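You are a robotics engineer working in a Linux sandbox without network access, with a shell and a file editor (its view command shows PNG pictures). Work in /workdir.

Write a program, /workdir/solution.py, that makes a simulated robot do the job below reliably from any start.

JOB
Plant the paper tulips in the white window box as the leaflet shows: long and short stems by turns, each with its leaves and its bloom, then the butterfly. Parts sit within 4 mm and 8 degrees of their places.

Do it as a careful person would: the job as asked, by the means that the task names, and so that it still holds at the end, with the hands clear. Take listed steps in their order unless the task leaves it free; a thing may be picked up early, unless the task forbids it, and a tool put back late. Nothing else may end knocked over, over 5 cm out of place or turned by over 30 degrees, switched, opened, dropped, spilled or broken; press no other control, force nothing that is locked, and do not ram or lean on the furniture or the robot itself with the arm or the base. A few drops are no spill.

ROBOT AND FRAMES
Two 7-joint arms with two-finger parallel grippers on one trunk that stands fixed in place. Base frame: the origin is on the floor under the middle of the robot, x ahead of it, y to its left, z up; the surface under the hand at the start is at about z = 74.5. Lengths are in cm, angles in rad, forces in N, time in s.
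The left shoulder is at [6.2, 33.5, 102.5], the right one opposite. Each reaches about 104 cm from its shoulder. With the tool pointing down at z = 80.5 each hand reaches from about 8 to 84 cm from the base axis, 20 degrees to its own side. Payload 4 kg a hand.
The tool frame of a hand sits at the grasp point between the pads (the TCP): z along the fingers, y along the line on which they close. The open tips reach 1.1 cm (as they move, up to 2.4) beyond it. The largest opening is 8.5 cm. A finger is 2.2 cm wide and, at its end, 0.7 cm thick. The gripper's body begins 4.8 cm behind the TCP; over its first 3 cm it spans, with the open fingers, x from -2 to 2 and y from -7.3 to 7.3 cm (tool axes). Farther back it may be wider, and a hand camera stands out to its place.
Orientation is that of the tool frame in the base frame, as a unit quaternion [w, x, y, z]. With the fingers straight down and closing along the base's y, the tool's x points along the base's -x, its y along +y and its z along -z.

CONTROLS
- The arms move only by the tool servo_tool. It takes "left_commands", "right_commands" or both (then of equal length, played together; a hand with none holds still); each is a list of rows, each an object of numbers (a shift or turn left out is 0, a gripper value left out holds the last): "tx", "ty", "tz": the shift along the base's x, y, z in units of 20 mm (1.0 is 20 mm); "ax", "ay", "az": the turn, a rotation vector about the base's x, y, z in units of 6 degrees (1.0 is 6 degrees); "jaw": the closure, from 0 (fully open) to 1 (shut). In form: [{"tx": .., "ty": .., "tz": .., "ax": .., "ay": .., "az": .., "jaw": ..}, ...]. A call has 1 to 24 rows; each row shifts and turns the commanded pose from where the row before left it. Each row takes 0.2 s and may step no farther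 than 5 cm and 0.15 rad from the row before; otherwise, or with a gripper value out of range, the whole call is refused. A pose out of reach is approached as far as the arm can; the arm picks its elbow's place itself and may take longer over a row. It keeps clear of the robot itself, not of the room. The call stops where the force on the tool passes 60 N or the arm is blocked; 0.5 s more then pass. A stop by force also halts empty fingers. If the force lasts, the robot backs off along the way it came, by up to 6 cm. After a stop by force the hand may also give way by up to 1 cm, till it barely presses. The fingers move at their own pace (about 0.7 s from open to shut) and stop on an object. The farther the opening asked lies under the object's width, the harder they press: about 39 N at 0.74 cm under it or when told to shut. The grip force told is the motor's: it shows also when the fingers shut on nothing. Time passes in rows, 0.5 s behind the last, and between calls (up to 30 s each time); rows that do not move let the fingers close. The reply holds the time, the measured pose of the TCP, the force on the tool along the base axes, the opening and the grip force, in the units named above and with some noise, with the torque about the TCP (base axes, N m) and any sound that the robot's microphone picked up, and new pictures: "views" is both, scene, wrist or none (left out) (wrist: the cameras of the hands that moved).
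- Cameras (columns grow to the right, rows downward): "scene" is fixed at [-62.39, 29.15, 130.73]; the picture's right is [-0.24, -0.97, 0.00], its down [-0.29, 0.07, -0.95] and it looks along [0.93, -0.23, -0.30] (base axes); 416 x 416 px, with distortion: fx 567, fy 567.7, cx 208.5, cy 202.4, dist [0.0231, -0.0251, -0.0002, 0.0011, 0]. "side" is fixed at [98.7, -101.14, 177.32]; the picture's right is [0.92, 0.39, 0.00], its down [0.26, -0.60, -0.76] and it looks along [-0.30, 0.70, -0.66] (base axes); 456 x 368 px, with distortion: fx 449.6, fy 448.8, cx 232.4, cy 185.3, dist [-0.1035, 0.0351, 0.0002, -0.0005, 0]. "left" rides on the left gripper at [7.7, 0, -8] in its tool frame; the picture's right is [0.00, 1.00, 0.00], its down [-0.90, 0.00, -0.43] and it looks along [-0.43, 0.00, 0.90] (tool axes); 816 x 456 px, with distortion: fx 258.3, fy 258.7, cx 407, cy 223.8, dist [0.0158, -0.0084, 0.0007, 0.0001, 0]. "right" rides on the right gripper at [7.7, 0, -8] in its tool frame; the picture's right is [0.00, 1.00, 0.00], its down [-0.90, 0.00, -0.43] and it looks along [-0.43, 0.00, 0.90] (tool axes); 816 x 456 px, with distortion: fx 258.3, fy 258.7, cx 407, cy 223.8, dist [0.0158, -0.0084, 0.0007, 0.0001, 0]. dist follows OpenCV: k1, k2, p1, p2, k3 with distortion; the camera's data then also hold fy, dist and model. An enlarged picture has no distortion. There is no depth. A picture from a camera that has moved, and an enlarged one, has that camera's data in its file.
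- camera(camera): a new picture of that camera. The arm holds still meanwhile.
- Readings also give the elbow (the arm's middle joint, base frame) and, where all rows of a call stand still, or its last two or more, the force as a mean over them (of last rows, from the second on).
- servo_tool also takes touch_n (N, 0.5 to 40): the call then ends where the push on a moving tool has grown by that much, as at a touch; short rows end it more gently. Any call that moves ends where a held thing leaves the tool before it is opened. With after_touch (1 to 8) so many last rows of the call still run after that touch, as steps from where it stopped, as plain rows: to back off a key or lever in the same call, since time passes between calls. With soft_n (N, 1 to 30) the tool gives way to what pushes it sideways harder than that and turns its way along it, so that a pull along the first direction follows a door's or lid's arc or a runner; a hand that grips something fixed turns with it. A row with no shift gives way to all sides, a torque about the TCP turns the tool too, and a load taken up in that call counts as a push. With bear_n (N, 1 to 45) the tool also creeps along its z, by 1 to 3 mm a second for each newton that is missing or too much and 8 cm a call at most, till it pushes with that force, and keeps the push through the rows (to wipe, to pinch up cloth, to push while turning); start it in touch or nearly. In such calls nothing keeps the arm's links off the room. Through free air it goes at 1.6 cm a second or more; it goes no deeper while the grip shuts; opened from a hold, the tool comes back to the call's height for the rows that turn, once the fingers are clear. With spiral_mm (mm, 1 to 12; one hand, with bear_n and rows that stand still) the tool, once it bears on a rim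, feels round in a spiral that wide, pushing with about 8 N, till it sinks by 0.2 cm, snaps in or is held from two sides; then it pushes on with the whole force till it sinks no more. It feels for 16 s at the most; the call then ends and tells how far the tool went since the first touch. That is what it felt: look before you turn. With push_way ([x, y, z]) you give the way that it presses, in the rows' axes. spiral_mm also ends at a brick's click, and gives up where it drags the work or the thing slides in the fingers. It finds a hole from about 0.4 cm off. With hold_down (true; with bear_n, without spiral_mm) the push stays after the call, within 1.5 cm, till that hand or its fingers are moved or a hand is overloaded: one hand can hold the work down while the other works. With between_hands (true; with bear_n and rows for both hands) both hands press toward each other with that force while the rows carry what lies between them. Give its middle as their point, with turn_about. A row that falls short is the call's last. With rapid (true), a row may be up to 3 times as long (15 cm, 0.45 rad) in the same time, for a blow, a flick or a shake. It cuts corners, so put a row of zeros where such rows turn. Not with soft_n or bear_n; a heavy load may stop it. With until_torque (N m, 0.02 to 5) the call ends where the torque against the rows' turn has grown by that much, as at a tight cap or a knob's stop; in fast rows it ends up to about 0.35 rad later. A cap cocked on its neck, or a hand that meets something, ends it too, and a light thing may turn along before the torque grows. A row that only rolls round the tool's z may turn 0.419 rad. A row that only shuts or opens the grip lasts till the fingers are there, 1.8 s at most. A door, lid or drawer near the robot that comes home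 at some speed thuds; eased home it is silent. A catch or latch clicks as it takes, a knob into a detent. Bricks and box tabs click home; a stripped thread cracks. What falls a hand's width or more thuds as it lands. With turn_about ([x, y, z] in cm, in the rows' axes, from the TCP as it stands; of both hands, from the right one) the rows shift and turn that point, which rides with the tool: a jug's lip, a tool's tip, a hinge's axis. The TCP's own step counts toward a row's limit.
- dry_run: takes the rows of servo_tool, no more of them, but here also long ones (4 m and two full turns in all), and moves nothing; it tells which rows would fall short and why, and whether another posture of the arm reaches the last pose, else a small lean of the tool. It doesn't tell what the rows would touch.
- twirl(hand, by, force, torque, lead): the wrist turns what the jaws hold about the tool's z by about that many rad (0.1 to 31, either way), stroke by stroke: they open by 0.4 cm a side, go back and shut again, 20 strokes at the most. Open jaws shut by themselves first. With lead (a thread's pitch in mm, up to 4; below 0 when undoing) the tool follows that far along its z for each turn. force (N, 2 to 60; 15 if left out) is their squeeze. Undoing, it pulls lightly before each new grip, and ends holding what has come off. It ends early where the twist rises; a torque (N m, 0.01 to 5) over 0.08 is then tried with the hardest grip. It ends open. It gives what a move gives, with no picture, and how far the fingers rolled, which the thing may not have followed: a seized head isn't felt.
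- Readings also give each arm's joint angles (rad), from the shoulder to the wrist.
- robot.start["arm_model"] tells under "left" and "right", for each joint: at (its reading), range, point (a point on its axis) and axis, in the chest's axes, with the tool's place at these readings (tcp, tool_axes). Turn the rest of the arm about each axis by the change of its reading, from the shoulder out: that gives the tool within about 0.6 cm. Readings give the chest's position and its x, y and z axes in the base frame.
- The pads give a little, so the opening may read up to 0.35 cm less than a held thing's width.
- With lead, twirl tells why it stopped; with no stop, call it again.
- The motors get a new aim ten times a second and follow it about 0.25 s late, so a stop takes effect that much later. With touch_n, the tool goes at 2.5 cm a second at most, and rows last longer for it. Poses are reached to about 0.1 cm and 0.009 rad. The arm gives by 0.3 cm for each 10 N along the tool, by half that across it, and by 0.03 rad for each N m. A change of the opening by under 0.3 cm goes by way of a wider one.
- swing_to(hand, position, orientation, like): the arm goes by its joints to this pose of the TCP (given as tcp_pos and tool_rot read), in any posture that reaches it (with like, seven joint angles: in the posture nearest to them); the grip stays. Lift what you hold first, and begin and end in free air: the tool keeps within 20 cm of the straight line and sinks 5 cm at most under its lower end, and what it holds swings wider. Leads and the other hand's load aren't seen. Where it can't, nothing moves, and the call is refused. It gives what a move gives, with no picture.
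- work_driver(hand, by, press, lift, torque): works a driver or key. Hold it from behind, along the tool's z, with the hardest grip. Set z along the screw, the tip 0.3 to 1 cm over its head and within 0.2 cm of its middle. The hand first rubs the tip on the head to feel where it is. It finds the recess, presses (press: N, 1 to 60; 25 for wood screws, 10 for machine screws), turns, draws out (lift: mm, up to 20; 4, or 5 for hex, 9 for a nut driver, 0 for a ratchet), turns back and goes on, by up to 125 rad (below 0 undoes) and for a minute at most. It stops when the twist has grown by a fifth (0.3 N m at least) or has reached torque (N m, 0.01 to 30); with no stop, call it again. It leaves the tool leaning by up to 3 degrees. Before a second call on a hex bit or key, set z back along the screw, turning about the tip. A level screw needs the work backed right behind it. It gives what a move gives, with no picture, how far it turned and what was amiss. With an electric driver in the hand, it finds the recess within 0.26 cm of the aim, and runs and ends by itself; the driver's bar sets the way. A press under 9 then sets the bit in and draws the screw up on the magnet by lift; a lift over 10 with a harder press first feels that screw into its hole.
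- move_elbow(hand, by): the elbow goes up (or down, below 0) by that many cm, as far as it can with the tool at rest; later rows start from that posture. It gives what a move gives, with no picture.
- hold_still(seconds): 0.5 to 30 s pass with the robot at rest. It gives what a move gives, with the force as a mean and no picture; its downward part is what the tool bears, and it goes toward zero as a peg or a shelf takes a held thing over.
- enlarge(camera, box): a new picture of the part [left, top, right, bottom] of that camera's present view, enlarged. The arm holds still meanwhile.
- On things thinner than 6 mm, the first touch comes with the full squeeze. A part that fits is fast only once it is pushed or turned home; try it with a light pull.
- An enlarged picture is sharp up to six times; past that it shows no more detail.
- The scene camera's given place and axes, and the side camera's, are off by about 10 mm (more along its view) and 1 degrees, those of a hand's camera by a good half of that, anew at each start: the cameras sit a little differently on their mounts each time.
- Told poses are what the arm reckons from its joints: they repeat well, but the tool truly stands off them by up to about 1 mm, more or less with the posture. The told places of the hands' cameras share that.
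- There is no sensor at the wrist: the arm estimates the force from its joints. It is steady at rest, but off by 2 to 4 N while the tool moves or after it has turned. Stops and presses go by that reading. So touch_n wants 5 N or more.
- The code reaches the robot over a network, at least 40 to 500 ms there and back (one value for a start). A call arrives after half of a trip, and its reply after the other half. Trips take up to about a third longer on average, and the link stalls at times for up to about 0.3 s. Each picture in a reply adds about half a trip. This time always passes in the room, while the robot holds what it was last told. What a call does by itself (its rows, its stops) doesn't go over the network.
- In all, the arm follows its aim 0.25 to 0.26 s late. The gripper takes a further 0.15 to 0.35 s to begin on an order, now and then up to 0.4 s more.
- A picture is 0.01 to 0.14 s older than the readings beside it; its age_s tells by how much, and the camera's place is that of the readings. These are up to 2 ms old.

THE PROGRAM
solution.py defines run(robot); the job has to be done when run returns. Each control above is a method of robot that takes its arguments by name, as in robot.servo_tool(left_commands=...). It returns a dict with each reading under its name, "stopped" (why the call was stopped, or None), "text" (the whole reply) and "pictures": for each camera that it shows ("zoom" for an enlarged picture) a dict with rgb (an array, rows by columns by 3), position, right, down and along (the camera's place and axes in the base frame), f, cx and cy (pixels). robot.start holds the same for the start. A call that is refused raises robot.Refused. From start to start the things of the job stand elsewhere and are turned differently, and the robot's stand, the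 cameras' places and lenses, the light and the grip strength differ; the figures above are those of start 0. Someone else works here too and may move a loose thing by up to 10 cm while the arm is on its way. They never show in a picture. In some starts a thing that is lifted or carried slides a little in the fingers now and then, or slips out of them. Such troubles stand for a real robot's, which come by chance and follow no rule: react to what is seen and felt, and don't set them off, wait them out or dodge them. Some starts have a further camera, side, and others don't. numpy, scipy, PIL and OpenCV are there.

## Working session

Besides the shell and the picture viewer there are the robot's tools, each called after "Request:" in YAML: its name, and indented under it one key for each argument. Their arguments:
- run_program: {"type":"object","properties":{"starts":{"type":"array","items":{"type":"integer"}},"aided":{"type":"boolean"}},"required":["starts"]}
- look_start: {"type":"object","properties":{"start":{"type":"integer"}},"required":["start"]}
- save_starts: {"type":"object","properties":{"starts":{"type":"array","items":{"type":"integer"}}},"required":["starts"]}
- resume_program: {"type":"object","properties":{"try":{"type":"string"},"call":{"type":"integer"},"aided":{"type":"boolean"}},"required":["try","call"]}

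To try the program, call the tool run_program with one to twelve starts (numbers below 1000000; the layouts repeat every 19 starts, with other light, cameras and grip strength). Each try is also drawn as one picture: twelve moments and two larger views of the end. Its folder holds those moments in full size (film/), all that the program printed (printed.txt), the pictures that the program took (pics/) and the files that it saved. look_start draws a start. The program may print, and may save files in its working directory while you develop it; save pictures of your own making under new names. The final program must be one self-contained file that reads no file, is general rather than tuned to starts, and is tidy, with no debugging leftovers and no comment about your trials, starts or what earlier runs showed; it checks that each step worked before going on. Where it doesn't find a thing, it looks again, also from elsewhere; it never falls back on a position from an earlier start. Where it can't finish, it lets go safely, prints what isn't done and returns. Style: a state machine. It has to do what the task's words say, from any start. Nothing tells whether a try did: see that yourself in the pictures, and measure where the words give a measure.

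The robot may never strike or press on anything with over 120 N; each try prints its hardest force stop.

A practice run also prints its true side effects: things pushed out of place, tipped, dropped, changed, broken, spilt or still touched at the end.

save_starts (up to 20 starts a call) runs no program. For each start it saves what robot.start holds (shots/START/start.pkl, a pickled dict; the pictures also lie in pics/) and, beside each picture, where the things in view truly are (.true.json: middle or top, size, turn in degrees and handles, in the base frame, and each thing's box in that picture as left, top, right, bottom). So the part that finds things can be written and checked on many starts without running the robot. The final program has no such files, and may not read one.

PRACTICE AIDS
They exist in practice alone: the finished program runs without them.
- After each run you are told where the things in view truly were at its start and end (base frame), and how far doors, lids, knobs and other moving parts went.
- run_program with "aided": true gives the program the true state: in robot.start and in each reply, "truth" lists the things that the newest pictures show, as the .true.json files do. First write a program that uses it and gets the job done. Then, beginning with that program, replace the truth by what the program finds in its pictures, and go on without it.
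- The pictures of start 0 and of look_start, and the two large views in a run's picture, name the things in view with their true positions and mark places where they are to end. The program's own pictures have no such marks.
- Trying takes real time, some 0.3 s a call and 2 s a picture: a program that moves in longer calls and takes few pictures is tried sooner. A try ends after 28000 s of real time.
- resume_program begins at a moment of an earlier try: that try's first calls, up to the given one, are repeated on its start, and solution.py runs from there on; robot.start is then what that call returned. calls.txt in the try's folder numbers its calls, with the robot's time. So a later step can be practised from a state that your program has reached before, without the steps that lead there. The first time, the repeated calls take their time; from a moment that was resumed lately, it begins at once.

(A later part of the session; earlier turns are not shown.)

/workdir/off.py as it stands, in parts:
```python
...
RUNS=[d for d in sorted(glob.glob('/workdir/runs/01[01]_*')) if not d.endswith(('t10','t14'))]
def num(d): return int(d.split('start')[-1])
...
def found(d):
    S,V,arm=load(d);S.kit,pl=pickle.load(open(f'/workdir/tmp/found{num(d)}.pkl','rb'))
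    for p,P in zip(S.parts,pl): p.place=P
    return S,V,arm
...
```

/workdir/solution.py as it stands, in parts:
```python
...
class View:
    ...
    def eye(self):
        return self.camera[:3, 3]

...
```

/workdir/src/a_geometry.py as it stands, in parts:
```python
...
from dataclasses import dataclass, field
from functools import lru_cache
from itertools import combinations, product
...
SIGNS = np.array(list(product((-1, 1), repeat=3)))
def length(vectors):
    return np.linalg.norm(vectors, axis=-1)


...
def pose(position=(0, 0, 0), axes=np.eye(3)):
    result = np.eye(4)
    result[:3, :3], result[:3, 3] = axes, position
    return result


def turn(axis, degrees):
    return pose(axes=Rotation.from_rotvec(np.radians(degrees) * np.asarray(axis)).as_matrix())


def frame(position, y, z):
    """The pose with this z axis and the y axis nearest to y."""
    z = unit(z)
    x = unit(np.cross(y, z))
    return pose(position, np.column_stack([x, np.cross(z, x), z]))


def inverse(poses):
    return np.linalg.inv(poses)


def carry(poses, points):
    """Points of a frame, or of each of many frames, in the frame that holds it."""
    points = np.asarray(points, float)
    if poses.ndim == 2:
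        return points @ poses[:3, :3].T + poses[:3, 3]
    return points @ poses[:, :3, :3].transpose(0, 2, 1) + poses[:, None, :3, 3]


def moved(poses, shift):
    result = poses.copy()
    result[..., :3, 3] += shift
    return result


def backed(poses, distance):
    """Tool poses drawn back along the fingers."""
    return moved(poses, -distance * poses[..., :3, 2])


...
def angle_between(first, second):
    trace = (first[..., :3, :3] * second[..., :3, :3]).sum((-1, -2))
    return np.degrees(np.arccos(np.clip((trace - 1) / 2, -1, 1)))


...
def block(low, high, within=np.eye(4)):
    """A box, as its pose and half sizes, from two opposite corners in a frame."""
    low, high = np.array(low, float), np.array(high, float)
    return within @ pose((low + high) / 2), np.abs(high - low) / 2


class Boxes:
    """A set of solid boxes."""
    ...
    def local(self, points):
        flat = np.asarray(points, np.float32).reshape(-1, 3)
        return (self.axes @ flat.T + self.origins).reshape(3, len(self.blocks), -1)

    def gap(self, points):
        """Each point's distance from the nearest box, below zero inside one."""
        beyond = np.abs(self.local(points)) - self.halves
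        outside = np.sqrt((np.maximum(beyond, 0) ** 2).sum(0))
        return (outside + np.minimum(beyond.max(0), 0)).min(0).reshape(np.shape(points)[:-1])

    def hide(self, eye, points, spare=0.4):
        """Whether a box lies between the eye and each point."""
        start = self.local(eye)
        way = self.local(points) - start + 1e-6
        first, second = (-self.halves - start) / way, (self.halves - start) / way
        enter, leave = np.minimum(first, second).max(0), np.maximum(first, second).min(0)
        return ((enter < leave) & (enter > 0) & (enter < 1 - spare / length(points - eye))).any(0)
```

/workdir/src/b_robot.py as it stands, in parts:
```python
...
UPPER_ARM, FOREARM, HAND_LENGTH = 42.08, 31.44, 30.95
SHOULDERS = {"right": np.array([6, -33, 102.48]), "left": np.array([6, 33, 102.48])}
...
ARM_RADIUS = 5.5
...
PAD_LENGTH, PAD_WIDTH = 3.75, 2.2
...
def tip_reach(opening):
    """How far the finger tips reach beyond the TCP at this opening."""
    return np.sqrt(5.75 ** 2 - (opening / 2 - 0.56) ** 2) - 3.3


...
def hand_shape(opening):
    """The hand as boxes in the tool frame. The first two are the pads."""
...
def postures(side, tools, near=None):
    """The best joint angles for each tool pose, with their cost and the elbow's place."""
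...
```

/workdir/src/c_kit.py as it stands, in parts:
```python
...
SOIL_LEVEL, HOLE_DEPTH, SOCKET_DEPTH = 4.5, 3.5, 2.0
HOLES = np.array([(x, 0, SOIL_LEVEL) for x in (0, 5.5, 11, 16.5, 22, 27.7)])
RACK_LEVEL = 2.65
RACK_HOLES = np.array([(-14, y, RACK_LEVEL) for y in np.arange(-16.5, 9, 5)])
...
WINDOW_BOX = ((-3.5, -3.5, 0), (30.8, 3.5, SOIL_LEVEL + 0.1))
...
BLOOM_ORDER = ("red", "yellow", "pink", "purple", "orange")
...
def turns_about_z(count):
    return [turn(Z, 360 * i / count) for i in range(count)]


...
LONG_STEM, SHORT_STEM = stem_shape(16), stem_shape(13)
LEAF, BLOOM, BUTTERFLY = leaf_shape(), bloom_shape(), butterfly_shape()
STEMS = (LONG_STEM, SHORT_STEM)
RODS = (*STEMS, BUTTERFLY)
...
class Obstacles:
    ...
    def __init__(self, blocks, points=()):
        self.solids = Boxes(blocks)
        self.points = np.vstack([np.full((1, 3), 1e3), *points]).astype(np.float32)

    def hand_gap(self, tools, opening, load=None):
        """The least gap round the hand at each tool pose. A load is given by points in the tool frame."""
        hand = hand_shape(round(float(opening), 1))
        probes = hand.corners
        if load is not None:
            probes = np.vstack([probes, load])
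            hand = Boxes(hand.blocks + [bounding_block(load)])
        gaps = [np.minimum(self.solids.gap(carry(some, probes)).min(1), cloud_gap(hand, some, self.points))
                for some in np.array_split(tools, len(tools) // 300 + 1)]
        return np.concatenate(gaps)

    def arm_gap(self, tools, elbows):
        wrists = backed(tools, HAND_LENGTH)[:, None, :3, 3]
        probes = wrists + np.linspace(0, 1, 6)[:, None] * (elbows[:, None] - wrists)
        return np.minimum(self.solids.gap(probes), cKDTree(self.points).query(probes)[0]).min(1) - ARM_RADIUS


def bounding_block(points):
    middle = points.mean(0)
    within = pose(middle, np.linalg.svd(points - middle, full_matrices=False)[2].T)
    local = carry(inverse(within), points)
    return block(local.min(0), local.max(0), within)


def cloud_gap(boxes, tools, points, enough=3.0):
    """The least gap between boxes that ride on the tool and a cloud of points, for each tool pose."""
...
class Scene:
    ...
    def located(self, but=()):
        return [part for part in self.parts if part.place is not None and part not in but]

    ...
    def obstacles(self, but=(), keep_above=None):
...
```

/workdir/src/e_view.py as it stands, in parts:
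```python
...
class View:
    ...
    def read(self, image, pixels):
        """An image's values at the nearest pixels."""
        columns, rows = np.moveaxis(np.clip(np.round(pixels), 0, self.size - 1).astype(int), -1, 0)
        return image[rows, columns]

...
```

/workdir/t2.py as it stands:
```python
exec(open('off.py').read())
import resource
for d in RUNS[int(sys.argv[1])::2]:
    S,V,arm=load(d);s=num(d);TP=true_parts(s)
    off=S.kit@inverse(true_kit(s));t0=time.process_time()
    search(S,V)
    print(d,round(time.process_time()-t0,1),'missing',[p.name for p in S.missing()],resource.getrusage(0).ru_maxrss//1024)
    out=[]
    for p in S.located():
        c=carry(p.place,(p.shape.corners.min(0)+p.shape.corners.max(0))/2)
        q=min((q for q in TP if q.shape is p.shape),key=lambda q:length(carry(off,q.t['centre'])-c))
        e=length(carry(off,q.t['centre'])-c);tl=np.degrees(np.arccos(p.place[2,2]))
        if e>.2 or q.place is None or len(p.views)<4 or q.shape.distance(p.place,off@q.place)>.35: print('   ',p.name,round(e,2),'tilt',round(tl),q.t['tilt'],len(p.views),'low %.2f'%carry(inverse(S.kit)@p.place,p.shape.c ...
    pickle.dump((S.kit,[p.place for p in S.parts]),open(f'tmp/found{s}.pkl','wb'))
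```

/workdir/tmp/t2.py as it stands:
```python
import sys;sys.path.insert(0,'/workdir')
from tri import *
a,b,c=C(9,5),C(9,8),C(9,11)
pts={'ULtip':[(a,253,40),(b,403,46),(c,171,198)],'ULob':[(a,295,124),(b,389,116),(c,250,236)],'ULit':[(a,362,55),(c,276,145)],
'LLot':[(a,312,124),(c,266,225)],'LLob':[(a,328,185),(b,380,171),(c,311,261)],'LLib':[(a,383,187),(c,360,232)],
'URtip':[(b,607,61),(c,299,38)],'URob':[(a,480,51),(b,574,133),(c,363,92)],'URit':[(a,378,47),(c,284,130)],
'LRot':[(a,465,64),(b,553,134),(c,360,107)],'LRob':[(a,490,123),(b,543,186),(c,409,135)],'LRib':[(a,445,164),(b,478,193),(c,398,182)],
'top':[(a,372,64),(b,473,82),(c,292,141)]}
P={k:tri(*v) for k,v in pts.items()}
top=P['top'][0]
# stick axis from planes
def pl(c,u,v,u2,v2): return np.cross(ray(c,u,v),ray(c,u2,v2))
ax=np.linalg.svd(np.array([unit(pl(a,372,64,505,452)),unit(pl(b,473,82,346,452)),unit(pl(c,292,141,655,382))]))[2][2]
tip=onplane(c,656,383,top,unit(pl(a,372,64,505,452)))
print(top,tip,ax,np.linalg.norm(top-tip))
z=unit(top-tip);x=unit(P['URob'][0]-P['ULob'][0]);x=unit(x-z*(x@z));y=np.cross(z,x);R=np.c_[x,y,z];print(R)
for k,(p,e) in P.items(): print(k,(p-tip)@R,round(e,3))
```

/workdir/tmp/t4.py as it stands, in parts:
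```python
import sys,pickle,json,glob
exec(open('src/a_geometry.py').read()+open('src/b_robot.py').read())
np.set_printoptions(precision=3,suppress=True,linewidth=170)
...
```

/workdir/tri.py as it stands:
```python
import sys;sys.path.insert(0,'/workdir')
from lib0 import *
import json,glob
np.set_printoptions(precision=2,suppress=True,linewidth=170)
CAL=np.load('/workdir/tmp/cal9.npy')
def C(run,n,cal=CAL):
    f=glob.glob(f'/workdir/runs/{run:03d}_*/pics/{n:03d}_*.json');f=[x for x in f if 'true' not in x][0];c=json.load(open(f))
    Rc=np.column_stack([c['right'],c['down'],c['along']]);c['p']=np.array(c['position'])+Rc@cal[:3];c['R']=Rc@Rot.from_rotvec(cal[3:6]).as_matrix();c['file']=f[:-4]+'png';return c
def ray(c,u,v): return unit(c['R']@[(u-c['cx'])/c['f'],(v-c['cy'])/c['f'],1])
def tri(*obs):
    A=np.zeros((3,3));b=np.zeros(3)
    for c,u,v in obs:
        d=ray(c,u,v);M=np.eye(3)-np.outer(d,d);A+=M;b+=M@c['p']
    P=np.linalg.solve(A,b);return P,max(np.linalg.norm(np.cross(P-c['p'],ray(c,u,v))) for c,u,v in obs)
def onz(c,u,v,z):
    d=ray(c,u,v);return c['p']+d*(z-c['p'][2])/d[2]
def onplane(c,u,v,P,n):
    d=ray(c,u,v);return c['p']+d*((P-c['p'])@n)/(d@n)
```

```bash
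cd /workdir && python - <<'E'
s=open('src/c_kit.py').read()
i=s.index('    def hand_gap(self');j=s.index('    def arm_gap(')
s=s[:i]+'''    def gap(self, points):
        return np.minimum(self.solids.gap(points), self.tree.query(points)[0])

    def hand_gap(self, tools, opening, load=None):
        """The least gap round the hand at each tool pose. A load is given by points in the tool frame.

        The finger tips may come closer to a solid than the rest, so their gap counts fourfold."""
        hand = hand_shape(round(float(opening), 1))
        probes = hand.corners
        if load is not None:
            probes = np.vstack([probes, load])
            hand = Boxes(hand.blocks + [bounding_block(load)])
        weights = np.where(np.arange(len(probes)) < 4 * len(SIGNS), 4, 1)
        gaps = np.empty(len(tools))
        for some in np.array_split(np.arange(len(tools)), len(tools) // 200 + 1):
            gaps[some] = (self.solids.gap(carry(tools[some], probes)) * weights).min(1)
            some = some[gaps[some] > -2]
            gaps[some] = np.minimum(gaps[some], cloud_gap(hand, tools[some], self.points))
        return gaps

'''+s[j:]
s=s.replace("        return np.minimum(self.solids.gap(probes), cKDTree(self.points).query(probes)[0]).min(1) - ARM_RADIUS","        return self.gap(probes).min(1) - ARM_RADIUS")
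s=s.replace("*points]).astype(np.float32)\n","*points]).astype(np.float32)\n        self.tree = cKDTree(self.points)\n")
open('src/c_kit.py','w').write(s)
s=open('src/a_geometry.py').read()
s=s.replace("        return (self.axes @ flat.T + self.origins).reshape(3, len(self.blocks), -1)","        return (self.axes @ flat.T + self.origins).reshape(3, len(self.blocks), len(flat))")
s=s.replace("from functools import lru_cache","from functools import cached_property, lru_cache")
open('src/a_geometry.py','w').write(s)
E
cat > src/h_plan.py <<'E'
# ---------------------------------------------------------------------------------------------
# Grips, and routes that bring a part to its goal

STAND_OFF = 5.5


@dataclass(eq=False)
class Grip:
    """A way to hold a part: the tool's pose in the part's frame, and the width between the pads."""
    hold: np.ndarray
    width: float
    cost: float = 0
    for_planting: bool = True

    @property
    def opening(self):
        return round(self.width + 1.2, 1)


def pinches(shape, contact, depth, width, cost, for_planting=True):
    """The grips at a contact frame, with the finger tips depth beyond it, that the shape itself allows."""
    tool = backed(contact, tip_reach(width) - depth)
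    grips = [Grip(tool @ side, width, cost, for_planting) for side in turns_about_z(2)]
    ways_in = [np.array([backed(grip.hold, distance) for distance in (0, 1.5, 3, 4.5)]) for grip in grips]
    return [grip for grip, way in zip(grips, ways_in) if cloud_gap(hand_shape(grip.opening), way, shape.skin).min() > 0.25]


def leaning(spot, tilt, heading=0):
    """A contact frame that closes along x. Its fingers point down, leaning toward y by tilt degrees."""
    return pose(spot) @ turn(Z, heading) @ turn(X, tilt) @ frame((0, 0, 0), X, -Z)


def rod_depth(tilt, inset):
    """The depth at which the pads' leading corner is inset beyond a rod's axis."""
    return (inset - PAD_WIDTH / 2 * abs(np.cos(np.radians(tilt)))) / np.sin(np.radians(tilt))


@lru_cache(maxsize=None)
def grips_for(shape):
    options = []
    if shape in STEMS:
        top = shape.corners[:, 2].max()
        options += [(leaning((0, 0, top - 1.5), tilt), 1.2, 1.0, tilt / 60) for tilt in (0, 15, 30, 45, 60, 90)]
        options += [(leaning((0, 0, top - below), tilt), rod_depth(tilt, 0.38), 1.0, 2.5 + abs(tilt - 90) / 30)
                    for below in (2.5, 5) for tilt in (45, 65, 90)]
    elif shape is BUTTERFLY:
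        options += [(leaning((0, 0, height), tilt, heading), rod_depth(tilt, inset), 0.8, cost + abs(tilt - 80) / 80)
                    for height, inset, cost in ((5.4, 1.3, 0), (5.0, 0.7, 0.5), (5.6, 0.38, 1.2), (3.0, 0.7, 2))
                    for tilt in (35, 50, 70, 90, 115) for heading in range(0, 360, 15)]
    elif shape is BLOOM:
        options += [(leaning((0, 0, 2.2), tilt), 0.7, 3.55, abs(tilt - 45) / 70) for tilt in range(0, 181, 15)]
    else:
        options += [(leaning((0, -1.67, 4.43), tilt, heading), 0.9, 2.55, abs(tilt - 50) / 60 + abs(heading) / 8, not heading)
                    for tilt in (0, 15, 30, 42, 55, 68, 80, 90) for heading in (0, -13, 13, -26, 26)]
        options += [(frame((0, 2.2, 4.9), (0, 0.93, -0.365), (0, -0.365, -0.93)) @ turn(Y, swing), 1.0, 0.7, 1.5)
                    for swing in range(-105, 106, 15)]
    return [grip for option in options for grip in pinches(shape, *option)]


@dataclass(eq=False)
class Station:
    """A place for a part, how far above it the part is free of all else, and the cost of using it."""
    place: np.ndarray
    rise: float
    cost: float = 0

    @classmethod
    def at(cls, place, shape, obstacles, cost=0):
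        rises = np.arange(1.5, 19, 0.5)
        gaps = obstacles.gap(carry(place, shape.points) + rises[:, None, None] * Z).min(1)
        return cls(place, rises[(gaps >= min(1.1, gaps.max())).argmax()], cost)


def tool_costs(arms, tools, rises, opening, obstacles):
    """What it costs each arm to come to each tool pose along the fingers, and to rise from it."""
    gap, cost = np.full(len(tools), 2.0), np.zeros((len(arms), len(tools)))
    stops = [tools, backed(tools, STAND_OFF), moved(tools, rises[:, None] * Z), backed(tools, STAND_OFF / 2)]
    stops += [moved(tools, share * rises[:, None] * Z) for share in (0.25, 0.5, 0.75)]
    for number, stop in enumerate(stops):
        for some in np.array_split(np.flatnonzero(np.isfinite(cost).any(0)), len(tools) // 3000 + 1):
            gap[some] = np.minimum(gap[some], obstacles.hand_gap(stop[some], opening))
            cost[:, gap < 0.25] = np.inf
            some = some[gap[some] >= 0.25]
            for row, arm in zip(cost, arms if number < 3 and len(some) else ()):
                _, strain, elbows = postures(arm.side, stop[some])
                row[some] += np.where(obstacles.arm_gap(stop[some], elbows) > 1.5, strain / 4, np.inf)
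    return cost + np.maximum(1.4 - gap, 0) ** 2 * 1.5


def access(arms, shape, stations, grips, obstacles):
    """Tool poses by station, grip and symmetry, and each arm's cost for them."""
    holds = shape.symmetries @ np.array([grip.hold for grip in grips])[:, None]
    tools = np.array([station.place for station in stations])[:, None, None] @ holds
    rises, openings, _ = np.meshgrid([s.rise for s in stations], [g.opening for g in grips], holds[0, :, 0, 0], indexing="ij")
    cost = np.full((len(arms), *rises.shape), np.inf)
    for opening in np.unique(openings):
        some = (openings == opening) & (tools[..., 2, 2] < 0.2)
        keys = np.round(np.c_[tools[some].reshape(-1, 16), rises[some]] + 1e-4, 2)
        _, first, again = np.unique(keys, axis=0, return_index=True, return_inverse=True)
        cost[:, some] = tool_costs(arms, tools[some][first], rises[some][first], opening, obstacles)[:, again.ravel()]
    return tools, cost


def free_spots(scene, obstacles, count):
    """Roomy spots on the mat, in front of the box and beside it."""
    spots = np.array([(x, y, 0) for x in np.arange(-9, 47) for y in np.arange(-17.5, 4)])
    room = obstacles.tree.query(carry(scene.kit, spots + 2.5 * Z))[0]
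    room = np.minimum(room, Boxes([block(*WINDOW_BOX)]).gap(spots + Z) - 1)
    merit = np.minimum(room, 6.5) - length(carry(scene.kit, spots) - (55, -15, 75)) / 15 - np.maximum(-13 - spots[:, 1], 0) / 4
    chosen = []
    for index in np.argsort(-merit):
        if room[index] > 2.8 and len(chosen) < count and all(length(spots[index] - spot) > 9 for spot in chosen):
            chosen.append(spots[index])
    return chosen


def way_stations(scene, shape, obstacles):
    """Places where a part can be put down to be gripped anew."""
    places = []
    if shape in RODS:
        feet = [*(RACK_HOLES[[0, 2, 5]] - RACK_LEVEL * Z), *([HOLES[-1] - HOLE_DEPTH * Z] * (shape is BUTTERFLY))]
        spins = turns_about_z(24 if shape is BUTTERFLY else 1)
        places += [(pose(foot) @ spin, 1.5) for foot in feet for spin in spins]
    for spot, (number, rest) in product(free_spots(scene, obstacles, 4), enumerate(shape.rests)):
        if number or shape not in RODS:
            resting = moved(rest, -carry(rest, shape.middle) * (1, 1, 0) - carry(rest, shape.corners)[:, 2].min() * Z)
            places += [(pose(spot) @ spin @ resting, 3 if number else 0) for spin in turns_about_z(8 if number else 12)]
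    others = cKDTree(np.vstack([np.full(3, 1e3), *(carry(part.place, part.shape.skin) for part in scene.located())]))
    stations = []
    for place, cost in places:
        points = carry(scene.kit @ place, shape.points)
        above = points[points[:, 2] > scene.kit[2, 3] + (SOIL_LEVEL + 1 if place[2, 2] > 0.99 and shape in RODS else 0.8)]
        if min(obstacles.gap(above).min(initial=9), obstacles.tree.query(points)[0].min()) > 0.7:
            stations.append(Station.at(scene.kit @ place, shape, obstacles, 4 + cost))
    return stations


class Route:
    """The ways to bring a part to a goal: at once, or with stops to grip it anew."""

    def __init__(self, scene, arms, part, goal):
        self.scene, self.arms, self.part, self.shape = scene, arms, part, part.shape
        self.obstacles, self.grips = scene.obstacles(but=[part]), grips_for(part.shape)
        self.goal = Station.at(goal, self.shape, self.obstacles)
        self.grip_costs = np.array([[grip.cost + arm.reluctance for grip in self.grips] for arm in arms])

    def access(self, stations, grips=None, arms=None):
        return access(arms or self.arms, self.shape, stations, grips or self.grips, self.obstacles)

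    @cached_property
    def direct(self):
        """The cost of planting at once, by arm and grip."""
        fit = [grip.for_planting for grip in self.grips]
        return np.where(fit, self.access([self.goal])[1][:, 0].min(-1), np.inf)

    @cached_property
    def detours(self):
        """The way stations, the cost of going on from each, and the cost by arm and grip of going by them."""
        stations = way_stations(self.scene, self.shape, self.obstacles)
        if not stations:
            return [], np.empty(0), self.direct
        visit, onward = self.access(stations)[1].min(-1), self.direct
        for _ in range(2):
            leave = (visit + (self.grip_costs + onward)[:, None]).min((0, 2)) + [station.cost for station in stations]
            onward = np.minimum(self.direct, (visit + leave[:, None]).min(1))
        return stations, leave, onward

    def picks(self, place, patience=6):
        """The ways to pick the part up from a place, best first: cost, arm, tool pose, grip and rise."""
        station = Station.at(place, self.shape, self.obstacles)
        tools, cost = self.access([station])
        cost = cost[:, 0] + self.grip_costs[..., None]
        total = cost + self.direct[..., None]
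        if total.min() > patience and np.isfinite(cost).any():
            total = cost + self.detours[2][..., None]
        best = np.unravel_index(np.argsort(total, axis=None)[:min(np.isfinite(total).sum(), 12)], total.shape)
        return [Pick(total[a, g, s], self.arms[a], tools[0, g, s], self.grips[g], station.rise) for a, g, s in zip(*best)]

    def drops(self, arm, grip):
        """The stations to put the held part at, each with a tool pose, best first."""
        def options(stations, onward, count):
            tools, cost = self.access(stations, [grip], [arm])
            total = cost[0, :, 0] + np.c_[onward] + angle_between(tools[:, 0], arm.tool) / 200
            best = np.unravel_index(np.argsort(total, axis=None)[:min(np.isfinite(total).sum(), count)], total.shape)
            return [(stations[i], tools[i, 0, s]) for i, s in zip(*best)]

        if grip.for_planting:
            yield from options([self.goal], [0], 6)
        if self.detours[0]:
            yield from options(self.detours[0], np.minimum(self.detours[1], 99), 8)


@dataclass
class Pick:
    cost: float
    arm: Arm
    tool: np.ndarray
    grip: Grip
    rise: float


@dataclass
class Task:
    """One step of the leaflet: a part of this name at this hole."""
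    name: str
    hole: int

    def goal(self, scene):
        """Where the part belongs; None while its stem is not planted."""
        hole = scene.kit @ pose(HOLES[self.hole])
        if self.name.endswith("stem"):
            return moved(hole, -HOLE_DEPTH * Z)
        if self.name == "butterfly":
            return moved(hole, -HOLE_DEPTH * Z) @ turn(Z, 180)
        top = stem_top(scene, self.hole)
        if top is None:
            return None
        return hole if self.name == "leaf pair" else pose(top - SOCKET_DEPTH * Z, hole[:3, :3])


def stem_top(scene, hole):
    """The upper end of the stem that stands in this hole, or None."""
    foot = carry(scene.kit, HOLES[hole] - HOLE_DEPTH * Z)
    for part in scene.located():
        if part.shape in STEMS and length(part.place[:3, 3] - foot) < 0.8 and part.place[2, 2] > 0.98:
            return carry(part.place, 2 * part.shape.core)
    return None


TASKS = [
    *(Task("long stem", hole) for hole in (0, 2, 4)), *(Task("short stem", hole) for hole in (1, 3)),
    *(Task("leaf pair", hole) for hole in range(5)),
    *(Task(f"{BLOOM_ORDER[hole]} bloom", hole) for hole in (1, 3, 0, 2, 4)), Task("butterfly", 5),
]
E
cat > t5.py <<'E'
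exec(open('off.py').read())
print([len(grips_for(s)) for s in (LONG_STEM,LEAF,BLOOM,BUTTERFLY)])
def desc(T,S):
    z=S.kit[:3,:3].T@T[:3,2];return 'tilt %d az %d'%(np.degrees(np.arccos(-z[2])),np.degrees(np.arctan2(z[1],z[0])))
for d in RUNS[int(sys.argv[1])::2]:
    S,V,arm=found(d);print('==',num(d))
    arms=[types.SimpleNamespace(side='right',reluctance=0,tool=np.eye(4)),types.SimpleNamespace(side='left',reluctance=5,tool=np.eye(4))]
    done=[]
    for t in TASKS:
        t0=time.process_time();g=t.goal(S);opts=[]
        for p in S.located(but=done):
            if p.name==t.name:
                R=Route(S,arms,p,g);pk=R.picks(p.place)
                if pk: opts.append((pk[0].cost,p,R,pk[0]))
        if not opts: print(t,'NONE');continue
        c,p,R,pk=min(opts,key=lambda o:o[0]);pk.arm.tool=pk.tool
        st,T=next(R.drops(pk.arm,pk.grip))
        if c>3.5 or pk.arm.side=='left' or st is not R.goal or t.name=='butterfly':
            print('  ',t.name,t.hole,'%.1f'%c,pk.arm.side,carry(inverse(S.kit),p.middle).round(),'w',pk.grip.width,desc(pk.tool,S),'rise',pk.rise,'->',desc(T,S),'goal' if st is R.goal else (carry(inverse(S.kit),st.place[:3,3]).round(),round(st.place[2,2],1)),'%.1fs'%(time.process_time()-t0))
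        p.place=g;done.append(p)
E
export OMP_NUM_THREADS=1; python t2.py 0 > tmp/o0 & python t2.py 1 > tmp/o1; wait; grep -h -E "missing|bloom [0-9][0-9]" tmp/o0 tmp/o1;  python t5.py 0 > tmp/o0 & python t5.py 1 > tmp/o1; wait; cat tmp/o0 tmp/o1
```

```text
/workdir/runs/010_start0 29.7 missing [] 180
/workdir/runs/011_start1 34.7 missing [] 211
/workdir/runs/011_start16 29.5 missing [] 217
/workdir/runs/011_start2 25.1 missing [] 217
/workdir/runs/011_start8 34.1 missing [] 217
/workdir/runs/010_start3 49.3 missing ['leaf pair'] 176
/workdir/runs/011_start13 30.7 missing [] 213
/workdir/runs/011_start17 26.9 missing [] 213
/workdir/runs/011_start7 29.1 missing [] 213
/workdir/runs/011_start9 31.6 missing [] 213
Still running in the background as job /tmp/bash_jobs.1000/4709ecdaac65 (pid 2858).
```

```bash
cd /workdir && sleep 20; cat tmp/o0 tmp/o1; ps aux | grep t5.py | head
```

```text
[24, 110, 26, 772]
== 3
Task(name='leaf pair', hole=4) NONE
   butterfly 5 14.2 left [-18.  -7.   1.] w 0.8 tilt 19 az -42 rise 3.5 -> tilt 70 az 135 (array([-14., -17.,   0.]), np.float64(1.0)) 6.7s
== 13
   leaf pair 3 6.7 right [44. 17.  3.] w 0.7 tilt 62 az 62 rise 1.5 -> tilt 62 az 44 (array([35., -9.,  0.]), np.float64(1.0)) 9.2s
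Task(name='leaf pair', hole=4) NONE
   butterfly 5 9.5 right [-15.   1.   3.] w 0.8 tilt 20 az -29 rise 1.5 -> tilt 70 az 0 (array([-14.,  -6.,   0.]), np.float64(1.0)) 6.7s
== 17
   leaf pair 4 6.4 right [45. -3.  3.] w 0.7 tilt 36 az 85 rise 1.5 -> tilt 36 az 58 (array([35., -8.,  0.]), np.float64(1.0)) 10.1s
   butterfly 5 12.9 left [-22.   3.   0.] w 0.8 tilt 19 az -72 rise 1.5 -> tilt 70 az -29 (array([-14.,  -6.,   0.]), np.float64(1.0)) 7.9s
== 7
   leaf pair 2 6.2 right [ 45. -20.   3.] w 0.7 tilt 26 az 72 rise 1.5 -> tilt 25 az 80 (array([19., -9.,  0.]), np.float64(1.0)) 33.0s
   leaf pair 3 7.0 right [40. 14.  3.] w 0.7 tilt 62 az 83 rise 1.5 -> tilt 62 az 74 (array([ 34., -12.,   0.]), np.float64(1.0)) 18.8s
   leaf pair 4 7.0 right [49. 10.  3.] w 2.55 tilt 67 az 61 rise 1.5 -> tilt 68 az 73 (array([ 34., -13.,   0.]), np.float64(1.0)) 11.0s
   butterfly 5 8.3 right [-22.  -1.   1.] w 0.8 tilt 39 az 69 rise 1.5 -> tilt 50 az -45 (array([-14., -17.,   0.]), np.float64(1.0)) 8.7s
== 9
   leaf pair 3 6.2 right [37. -5.  3.] w 0.7 tilt 21 az -5 rise 1.5 -> tilt 21 az 26 (array([12., -9.,  0.]), np.float64(1.0)) 9.8s
Task(name='leaf pair', hole=4) NONE
   butterfly 5 9.2 right [-22.  13.   0.] w 0.8 tilt 4 az 174 rise 2.0 -> tilt 89 az -15 (array([-14., -17.,   0.]), np.float64(1.0)) 6.0s
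agent     2891  0.0  0.0   4320  2664 ?        S    06:28   0:00 grep t5.py
```

```bash
cd /workdir && kill -INT 2871; sleep 2; cat tmp/o0; cat /tmp/bash_jobs.1000/4709ecdaac65/stderr | tail -20
```

```text
(no output)
```

```bash
cd /workdir && kill 2871; cat > t6.py <<'E'
import faulthandler;faulthandler.dump_traceback_later(60,exit=True)
exec(open('t5.py').read())
E
OMP_NUM_THREADS=1 timeout 100 python -u t6.py 0 2>&1 | tail -20
```

```text
[24, 110, 26, 772]
== 0
Timeout (0:01:00)!
Thread 0x00007f69feaa3780 (most recent call first):
  File "<string>", line 422 in gap
  File "<string>", line 444 in arm_gap
  File "<string>", line 1252 in tool_costs
  File "<string>", line 1266 in access
  File "<string>", line 1314 in access
  File "<string>", line 1328 in detours
  File "<string>", line 1341 in picks
  File "<string>", line 13 in <module>
  File "/workdir/t6.py", line 2 in <module>
```

```bash
cd /workdir && python - <<'E'
s=open('src/c_kit.py').read()
s=s.replace("self.tree.query(points)[0])\n","self.tree.query(points, distance_upper_bound=9)[0])\n")
open('src/c_kit.py','w').write(s)
s=open('src/h_plan.py').read()
s=s.replace('''    def picks(self, place, patience=6):
        """The ways to pick the part up from a place, best first: cost, arm, tool pose, grip and rise."""''','''    def picks(self, place, roundabout):
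        """The ways to pick the part up from a place, best first."""''')
s=s.replace("        if total.min() > patience and np.isfinite(cost).any():","        if roundabout and np.isfinite(cost).any():")
open('src/h_plan.py','w').write(s)
s=open('t5.py').read()
s=s.replace('''        for p in S.located(but=done):
            if p.name==t.name:
                R=Route(S,arms,p,g);pk=R.picks(p.place)
                if pk: opts.append((pk[0].cost,p,R,pk[0]))
''','''        RS=[Route(S,arms,p,g) for p in S.located(but=done) if p.name==t.name]
        for ra in (False,True):
            for R in RS:
                pk=R.picks(R.part.place,ra)
                if pk: opts.append((pk[0].cost,R.part,R,pk[0]))
                if ra and pk: break
            if opts and min(o[0] for o in opts)<6: break
''').replace("c>3.5","c>3 or time.process_time()-t0>3")
open('t5.py','w').write(s)
E
OMP_NUM_THREADS=1 timeout 250 python -u t5.py 0 2>&1 | tail -40
```

```text
[24, 110, 26, 772]
== 0
   leaf pair 3 6.4 right [48.  5.  3.] w 0.7 tilt 36 az 63 rise 1.5 -> tilt 36 az 84 (array([ 10., -11.,   0.]), np.float64(1.0)) 9.3s
   leaf pair 4 7.0 right [40. 16.  3.] w 2.55 tilt 54 az 72 rise 1.5 -> tilt 55 az 39 (array([ 10., -10.,   0.]), np.float64(1.0)) 10.0s
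   butterfly 5 11.7 right [-18.  10.   1.] w 0.8 tilt 15 az 16 rise 3.5 -> tilt 89 az 135 (array([-14., -16.,   0.]), np.float64(1.0)) 5.9s
== 1
   leaf pair 2 6.2 right [48. -5.  3.] w 0.7 tilt 36 az 61 rise 1.5 -> tilt 36 az 58 (array([ 10., -11.,   0.]), np.float64(1.0)) 9.6s
   leaf pair 3 13.5 left [18.  7.  3.] w 0.7 tilt 21 az 3 rise 1.5 -> tilt 21 az -3 (array([-7., -9.,  0.]), np.float64(1.0)) 9.5s
   leaf pair 4 6.4 right [39. 16.  3.] w 0.7 tilt 48 az 57 rise 1.5 -> tilt 48 az 46 (array([ 34., -13.,   0.]), np.float64(1.0)) 8.2s
Task(name='butterfly', hole=5) NONE
== 16
   leaf pair 3 7.2 right [44. 18.  3.] w 0.7 tilt 62 az 62 rise 1.5 -> tilt 62 az 104 (array([ 34., -11.,   0.]), np.float64(1.0)) 6.2s
   leaf pair 4 6.4 right [48. 11.  3.] w 0.7 tilt 48 az 58 rise 1.5 -> tilt 48 az 96 (array([ 34., -12.,   0.]), np.float64(1.0)) 7.3s
   butterfly 5 8.1 right [-21. -17.   1.] w 0.8 tilt 18 az 62 rise 1.5 -> tilt 70 az -14 (array([-14., -16.,   0.]), np.float64(1.0)) 7.3s
== 2
   butterfly 5 12.6 left [-21.  14.   1.] w 0.8 tilt 17 az 0 rise 1.5 -> tilt 70 az -45 (array([-14.,  -6.,   0.]), np.float64(1.0)) 6.2s
== 8
   leaf pair 1 6.4 right [47. -1.  3.] w 0.7 tilt 36 az 50 rise 1.5 -> tilt 36 az 28 (array([35., -9.,  0.]), np.float64(1.0)) 9.9s
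   leaf pair 2 6.7 right [24.  7.  3.] w 0.7 tilt 21 az -2 rise 1.5 -> tilt 21 az -3 (array([ -6., -10.,   0.]), np.float64(1.0)) 9.6s
   leaf pair 3 6.9 right [45. 16.  3.] w 2.55 tilt 55 az 56 rise 1.5 -> tilt 55 az 39 (array([-8., -1.,  0.]), np.float64(1.0)) 9.6s
Task(name='leaf pair', hole=4) NONE
   butterfly 5 7.4 right [  2. -20.   1.] w 0.8 tilt 9 az -89 rise 2.0 -> tilt 70 az 165 (array([-14., -16.,   0.]), np.float64(1.0)) 7.5s
```

```bash
cd /workdir && python - <<'E'
s=open('src/h_plan.py').read()
s=s.replace('''                    for swing in range(-105, 106, 15)]
''','''                    for swing in range(-105, 106, 15)]
        options += [(leaning((0, 0, 1.3), tilt, heading), 0.6, 2.05, 1, False)
                    for tilt in range(75, 181, 15) for heading in (0, 90)]
''')
open('src/h_plan.py','w').write(s)
E
cat > t6.py <<'E'
exec(open('off.py').read())
def desc(T,S):
    z=S.kit[:3,:3].T@T[:3,2];return 'tilt %d az %d'%(np.degrees(np.arccos(-z[2])),np.degrees(np.arctan2(z[1],z[0])))
arms=[types.SimpleNamespace(side='right',reluctance=0,tool=np.eye(4)),types.SimpleNamespace(side='left',reluctance=5,tool=np.eye(4))]
for d in RUNS:
    if num(d) not in (8,9,13): continue
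    S,V,arm=found(d);done=[]
    for t in TASKS[:5]:
        p=[p for p in S.located(but=done) if p.name==t.name][0];p.place=t.goal(S);done.append(p)
    p=[p for p in S.parts if p.shape is LEAF and p.place[2,2]<.5][0];g=TASKS[9].goal(S)
    print(num(d),p.middle,carry(inverse(S.kit),p.middle),(inverse(S.kit)@p.place)[:3].T.ravel())
    for k in range(4):
        R=Route(S,arms,p,g);pk=R.picks(p.place,True)
        if not pk:
            tl,c=R.access([Station.at(p.place,LEAF,R.obstacles)]);print('none',np.isfinite(c).sum(),Station.at(p.place,LEAF,R.obstacles).rise);break
        pk=pk[0];pk.arm.tool=pk.tool;st,T=next(R.drops(pk.arm,pk.grip))
        print('  ','%.1f'%pk.cost,pk.arm.side,'w',pk.grip.width,pk.grip.hold[:3,2],desc(pk.tool,S),'rise',pk.rise,'->',desc(T,S),'goal' if st is R.goal else (carry(inverse(S.kit),st.place[:3,3]).round(),st.place[2,:3].round(1)))
        p.place=st.place
        if st is R.goal: break
E
OMP_NUM_THREADS=1 timeout 550 python -u t6.py 2>&1 | tail -40
```

```text
13 [ 91.39 -51.1   74.68] [ 54.34 -10.72  -0.73] [ -0.31  -0.01  -0.95  -0.02   1.    -0.01   0.95   0.01  -0.31  51.69 -10.76   0.13]
none 0 1.5
8 [ 85.76 -63.99  74.85] [ 54.41 -18.87  -0.58] [  0.28   0.02   0.96   0.05  -1.     0.01   0.96   0.05  -0.29  51.75 -19.01   0.21]
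none 0 1.5
9 [ 93.06 -50.11  74.63] [54.65 -8.85 -0.75] [ 0.28 -0.01  0.96 -0.04 -1.    0.    0.96 -0.04 -0.28 51.98 -8.73  0.03]
none 0 1.5
```

```bash
cd /workdir && cat > t7.py <<'E'
exec(open('t6.py').read().split("    for k in range(4):")[0]+'''
    ob=S.obstacles(but=[p]);G=grips_for(LEAF);rows=[]
    for g in G:
        for sy in LEAF.symmetries:
            T=p.place@sy@g.hold
            if T[2,2]>.2: continue
            gap=ob.hand_gap(T[None],g.opening)[0];sp=length(backed(T,HAND_LENGTH)[:3,3]-SHOULDERS['right'])
            if gap>-1 and sp<82: rows.append((round(sp,1),round(gap,2),g.width,desc(T,S),np.round(postures('right',T[None])[1][0],1)))
    for r in sorted(rows)[:14]: print('   ',*r)
''')
E
OMP_NUM_THREADS=1 timeout 550 python -u t7.py 2>&1 | tail -50
```

```text
13 [ 91.39 -51.1   74.68] [ 54.34 -10.72  -0.73] [ -0.31  -0.01  -0.95  -0.02   1.    -0.01   0.95   0.01  -0.31  51.69 -10.76   0.13]
8 [ 85.76 -63.99  74.85] [ 54.41 -18.87  -0.58] [  0.28   0.02   0.96   0.05  -1.     0.01   0.96   0.05  -0.29  51.75 -19.01   0.21]
9 [ 93.06 -50.11  74.63] [54.65 -8.85 -0.75] [ 0.28 -0.01  0.96 -0.04 -1.    0.    0.96 -0.04 -0.28 51.98 -8.73  0.03]
```

```bash
cd /workdir && python - <<'E'
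s=open('src/h_plan.py').read()
i=s.index("        options += [(frame((0, 2.2, 4.9)");j=s.index("    return [grip for option in options")
s=s[:i]+'''        blade = frame((0, 2.3, 5.1), (0, 0.93, -0.365), (0, -0.365, -0.93))
        options += [(blade @ turn(Y, swing), 1.0, 0.7, 1.5) for swing in range(-90, 91, 15)]
        options += [(blade @ turn(Y, sign * swing), rod_depth(swing, 0.85), 0.7, 2)
                    for sign in (-1, 1) for swing in (45, 60, 75, 90)]
        options += [(leaning((0, 0, 1.3), tilt), 0.6, 2.05, 1, False) for tilt in range(90, 181, 15)]
        for tilt in (105, 120, 135, 145, 155, 165):
            depth = rod_depth(tilt, 0.55)
            options.append((leaning((0, 0, 1.7 + depth / np.cos(np.radians(tilt))), tilt, 90), depth, 2.65, 2, False))
'''+s[j:]
open('src/h_plan.py','w').write(s)
E
OMP_NUM_THREADS=1 timeout 550 python -u t7.py 2>&1 | tail -50;OMP_NUM_THREADS=1 timeout 550 python -u t6.py 2>&1 | tail -50
```

```text
13 [ 91.39 -51.1   74.68] [ 54.34 -10.72  -0.73] [ -0.31  -0.01  -0.95  -0.02   1.    -0.01   0.95   0.01  -0.31  51.69 -10.76   0.13]
    65.4 -0.21 2.65 tilt 57 az 0 0.4
    67.5 -0.23 2.65 tilt 47 az 0 0.2
    70.6 -0.5 2.65 tilt 37 az 0 0.3
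    70.6 0.06 2.65 tilt 37 az 0 0.1
    74.4 0.37 2.65 tilt 27 az 0 inf
    74.4 0.37 2.65 tilt 27 az 0 inf
    80.8 0.86 2.65 tilt 12 az 0 inf
    80.8 0.86 2.65 tilt 12 az 0 inf
8 [ 85.76 -63.99  74.85] [ 54.41 -18.87  -0.58] [  0.28   0.02   0.96   0.05  -1.     0.01   0.96   0.05  -0.29  51.75 -19.01   0.21]
    62.5 0.16 2.65 tilt 48 az 2 0.3
    66.1 -0.92 2.65 tilt 38 az 2 0.3
    66.1 1.93 2.65 tilt 38 az 2 0.1
    70.4 0.9 2.65 tilt 28 az 2 0.4
    70.4 1.8 2.65 tilt 28 az 2 0.0
    77.7 1.82 2.65 tilt 13 az 1 inf
    77.7 1.82 2.65 tilt 13 az 1 inf
9 [ 93.06 -50.11  74.63] [54.65 -8.85 -0.75] [ 0.28 -0.01  0.96 -0.04 -1.    0.    0.96 -0.04 -0.28 51.98 -8.73  0.03]
    69.9 -0.72 2.65 tilt 48 az -2 0.2
    72.6 0.08 2.65 tilt 38 az -2 0.5
    72.6 0.71 2.65 tilt 38 az -2 0.3
    76.0 1.27 2.65 tilt 28 az -2 inf
    76.0 2.39 2.65 tilt 28 az -2 inf
13 [ 91.39 -51.1   74.68] [ 54.34 -10.72  -0.73] [ -0.31  -0.01  -0.95  -0.02   1.    -0.01   0.95   0.01  -0.31  51.69 -10.76   0.13]
none 0 1.5
8 [ 85.76 -63.99  74.85] [ 54.41 -18.87  -0.58] [  0.28   0.02   0.96   0.05  -1.     0.01   0.96   0.05  -0.29  51.75 -19.01   0.21]
   17.7 right w 2.65 [-0.71  0.    0.71] tilt 28 az 2 rise 1.5 -> tilt 50 az 2 (array([ -9., -10.,   1.]), array([-1. , -0. ,  0.1]))
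   7.0 right w 0.7 [-0.71 -0.26 -0.66] tilt 39 az 159 rise 1.5 -> tilt 48 az -13 (array([  4., -10.,   0.]), array([0., 0., 1.]))
   0.6 right w 2.55 [ 0.    0.5  -0.87] tilt 29 az 56 rise 1.5 -> tilt 29 az 90 goal
9 [ 93.06 -50.11  74.63] [54.65 -8.85 -0.75] [ 0.28 -0.01  0.96 -0.04 -1.    0.    0.96 -0.04 -0.28 51.98 -8.73  0.03]
none 1 1.5
```

```bash
cd /workdir && python - <<'E'
s=open('src/h_plan.py').read()
i=s.index("        for tilt in (105, 120, 135, 145, 155, 165):");j=s.index("    return [grip for option in options")
s=s[:i]+'''        for tilt, (height, width) in product((105, 120, 135, 142, 150, 158), ((1.7, 2.65), (2.5, 3.3))):
            depth = rod_depth(tilt, 0.5)
            options.append((leaning((0, 0, height + depth / np.cos(np.radians(tilt))), tilt, 90), depth, width, 2, False))
'''+s[j:]
open('src/h_plan.py','w').write(s)
E
cat > t8.py <<'E'
exec(open('off.py').read())
S,V,arm=found(RUNS[3]);S.parts=[];ob=S.obstacles()
rest=LEAF.rests[1];P=S.kit@pose((5,-9,0))@moved(rest,-carry(rest,LEAF.corners)[:,2].min()*Z)
print((inverse(S.kit)@P)[:3])
for g in grips_for(LEAF):
    if g.width in (2.65,3.3):
        for sy in LEAF.symmetries:
            T=P@sy@g.hold
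            if T[2,2]<0:
                H=hand_shape(g.opening);z=carry(T,H.corners)[:,2]-S.kit[2,3];print(g.width,round(np.degrees(np.arccos(-T[2,2]))),'cam up' if T[2,0]>0 else 'cam down',z.min().round(2),z.argmin()//8)
E
python t8.py;OMP_NUM_THREADS=1 timeout 550 python -u t7.py 2>&1 | tail -50
```

```text
[[ 0.1  -0.05  0.99  5.  ]
 [ 0.    1.    0.05 -9.  ]
 [-1.   -0.    0.1   0.88]]
2.65 21 cam up 0.46 0
2.65 21 cam down 0.46 0
3.3 21 cam up 0.58 0
3.3 21 cam down 0.58 0
2.65 36 cam up 0.55 0
2.65 36 cam down 0.55 0
3.3 36 cam up 0.66 0
3.3 36 cam down 0.66 0
2.65 51 cam up 0.57 0
2.65 51 cam down -0.54 12
3.3 51 cam up 0.67 0
3.3 51 cam down -0.49 12
2.65 58 cam up 0.57 0
2.65 58 cam down -2.04 12
3.3 58 cam up 0.67 0
3.3 58 cam down -1.99 12
2.65 66 cam up 0.56 0
2.65 66 cam down -3.71 12
3.3 66 cam up 0.66 0
3.3 66 cam down -3.65 12
2.65 74 cam up -0.43 14
2.65 74 cam down -5.3 12
3.3 74 cam up -0.37 14
3.3 74 cam down -5.23 12
13 [ 91.39 -51.1   74.68] [ 54.34 -10.72  -0.73] [ -0.31  -0.01  -0.95  -0.02   1.    -0.01   0.95   0.01  -0.31  51.69 -10.76   0.13]
    66.8 -0.23 2.65 tilt 50 az 0 0.3
    67.4 -0.5 3.3 tilt 50 az 0 0.3
    69.0 -0.08 2.65 tilt 42 az 0 0.2
    69.6 -0.29 3.3 tilt 42 az 0 0.1
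    71.7 0.02 2.65 tilt 34 az 0 0.3
    71.7 0.07 2.65 tilt 34 az 0 0.1
    72.3 -0.04 3.3 tilt 34 az 0 0.2
    72.3 -0.04 3.3 tilt 34 az 0 0.4
    74.4 0.42 2.65 tilt 27 az 0 inf
    74.4 0.42 2.65 tilt 27 az 0 inf
    75.0 0.18 3.3 tilt 27 az 0 inf
    75.0 0.18 3.3 tilt 27 az 0 inf
    80.9 0.87 2.65 tilt 12 az 0 inf
    80.9 0.87 2.65 tilt 12 az 0 inf
8 [ 85.76 -63.99  74.85] [ 54.41 -18.87  -0.58] [  0.28   0.02   0.96   0.05  -1.     0.01   0.96   0.05  -0.29  51.75 -19.01   0.21]
    61.7 -0.62 2.65 tilt 51 az 2 0.3
    62.4 -0.32 3.3 tilt 51 az 2 0.3
    64.2 1.43 2.65 tilt 43 az 2 0.2
    64.9 1.56 3.3 tilt 43 az 2 0.2
    67.4 -0.59 2.65 tilt 35 az 2 0.4
    67.4 2.15 2.65 tilt 35 az 2 0.1
    68.1 -0.34 3.3 tilt 35 az 2 0.4
    68.1 2.1 3.3 tilt 35 az 2 0.1
    70.5 0.96 2.65 tilt 28 az 2 0.4
    70.5 2.07 2.65 tilt 28 az 2 0.0
    71.2 1.4 3.3 tilt 28 az 2 0.4
    71.2 2.56 3.3 tilt 28 az 2 0.0
    77.8 1.92 2.65 tilt 13 az 1 inf
    77.8 1.92 2.65 tilt 13 az 1 inf
9 [ 93.06 -50.11  74.63] [54.65 -8.85 -0.75] [ 0.28 -0.01  0.96 -0.04 -1.    0.    0.96 -0.04 -0.28 51.98 -8.73  0.03]
    69.3 -0.87 2.65 tilt 51 az -2 0.3
    71.2 -0.38 2.65 tilt 43 az -2 0.3
    71.2 0.37 2.65 tilt 43 az -2 0.2
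    71.8 0.62 3.3 tilt 43 az -2 0.2
    73.6 0.4 2.65 tilt 35 az -2 inf
    73.6 1.26 2.65 tilt 35 az -2 inf
    74.2 -0.29 3.3 tilt 35 az -2 inf
    74.2 1.71 3.3 tilt 35 az -2 inf
    76.1 1.29 2.65 tilt 28 az -2 inf
    76.1 2.45 2.65 tilt 28 az -2 inf
    76.6 0.68 3.3 tilt 28 az -2 inf
    76.6 2.44 3.3 tilt 28 az -2 inf
```

```bash
cd /workdir && sed -i 's/for t in TASKS\[:5\]:/for t in TASKS[:9]:/; s/if p.name==t.name\]\[0\]/if p.name==t.name and abs(p.place[2,2])>.5][0]/' t6.py && OMP_NUM_THREADS=1 timeout 550 python -u t6.py 2>&1 | tail -50
```

```text
13 [ 91.39 -51.1   74.68] [ 54.34 -10.72  -0.73] [ -0.31  -0.01  -0.95  -0.02   1.    -0.01   0.95   0.01  -0.31  51.69 -10.76   0.13]
   17.9 right w 3.3 [-0.62  0.    0.79] tilt 34 az 0 rise 1.5 -> tilt 57 az 2 (array([ -9., -11.,   1.]), array([-1. , -0. ,  0.1]))
   7.1 right w 0.7 [-0.87 -0.18 -0.47] tilt 24 az 156 rise 1.5 -> tilt 62 az 68 (array([ 24., -11.,   0.]), array([0., 0., 1.]))
   1.0 right w 2.55 [ 0.    0.5  -0.87] tilt 29 az 146 rise 1.5 -> tilt 29 az 90 goal
8 [ 85.76 -63.99  74.85] [ 54.41 -18.87  -0.58] [  0.28   0.02   0.96   0.05  -1.     0.01   0.96   0.05  -0.29  51.75 -19.01   0.21]
   16.7 right w 3.3 [-0.71  0.    0.71] tilt 28 az 2 rise 1.5 -> tilt 50 az 2 (array([ -9., -10.,   1.]), array([-1. , -0. ,  0.1]))
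   7.2 right w 0.7 [-0.97 -0.09 -0.24] tilt 9 az 149 rise 1.5 -> tilt 76 az 62 (array([35., -9.,  0.]), array([0., 0., 1.]))
   1.0 right w 2.55 [ 0.    0.26 -0.97] tilt 14 az -33 rise 1.5 -> tilt 15 az 90 goal
9 [ 93.06 -50.11  74.63] [54.65 -8.85 -0.75] [ 0.28 -0.01  0.96 -0.04 -1.    0.    0.96 -0.04 -0.28 51.98 -8.73  0.03]
none 4 1.5
```

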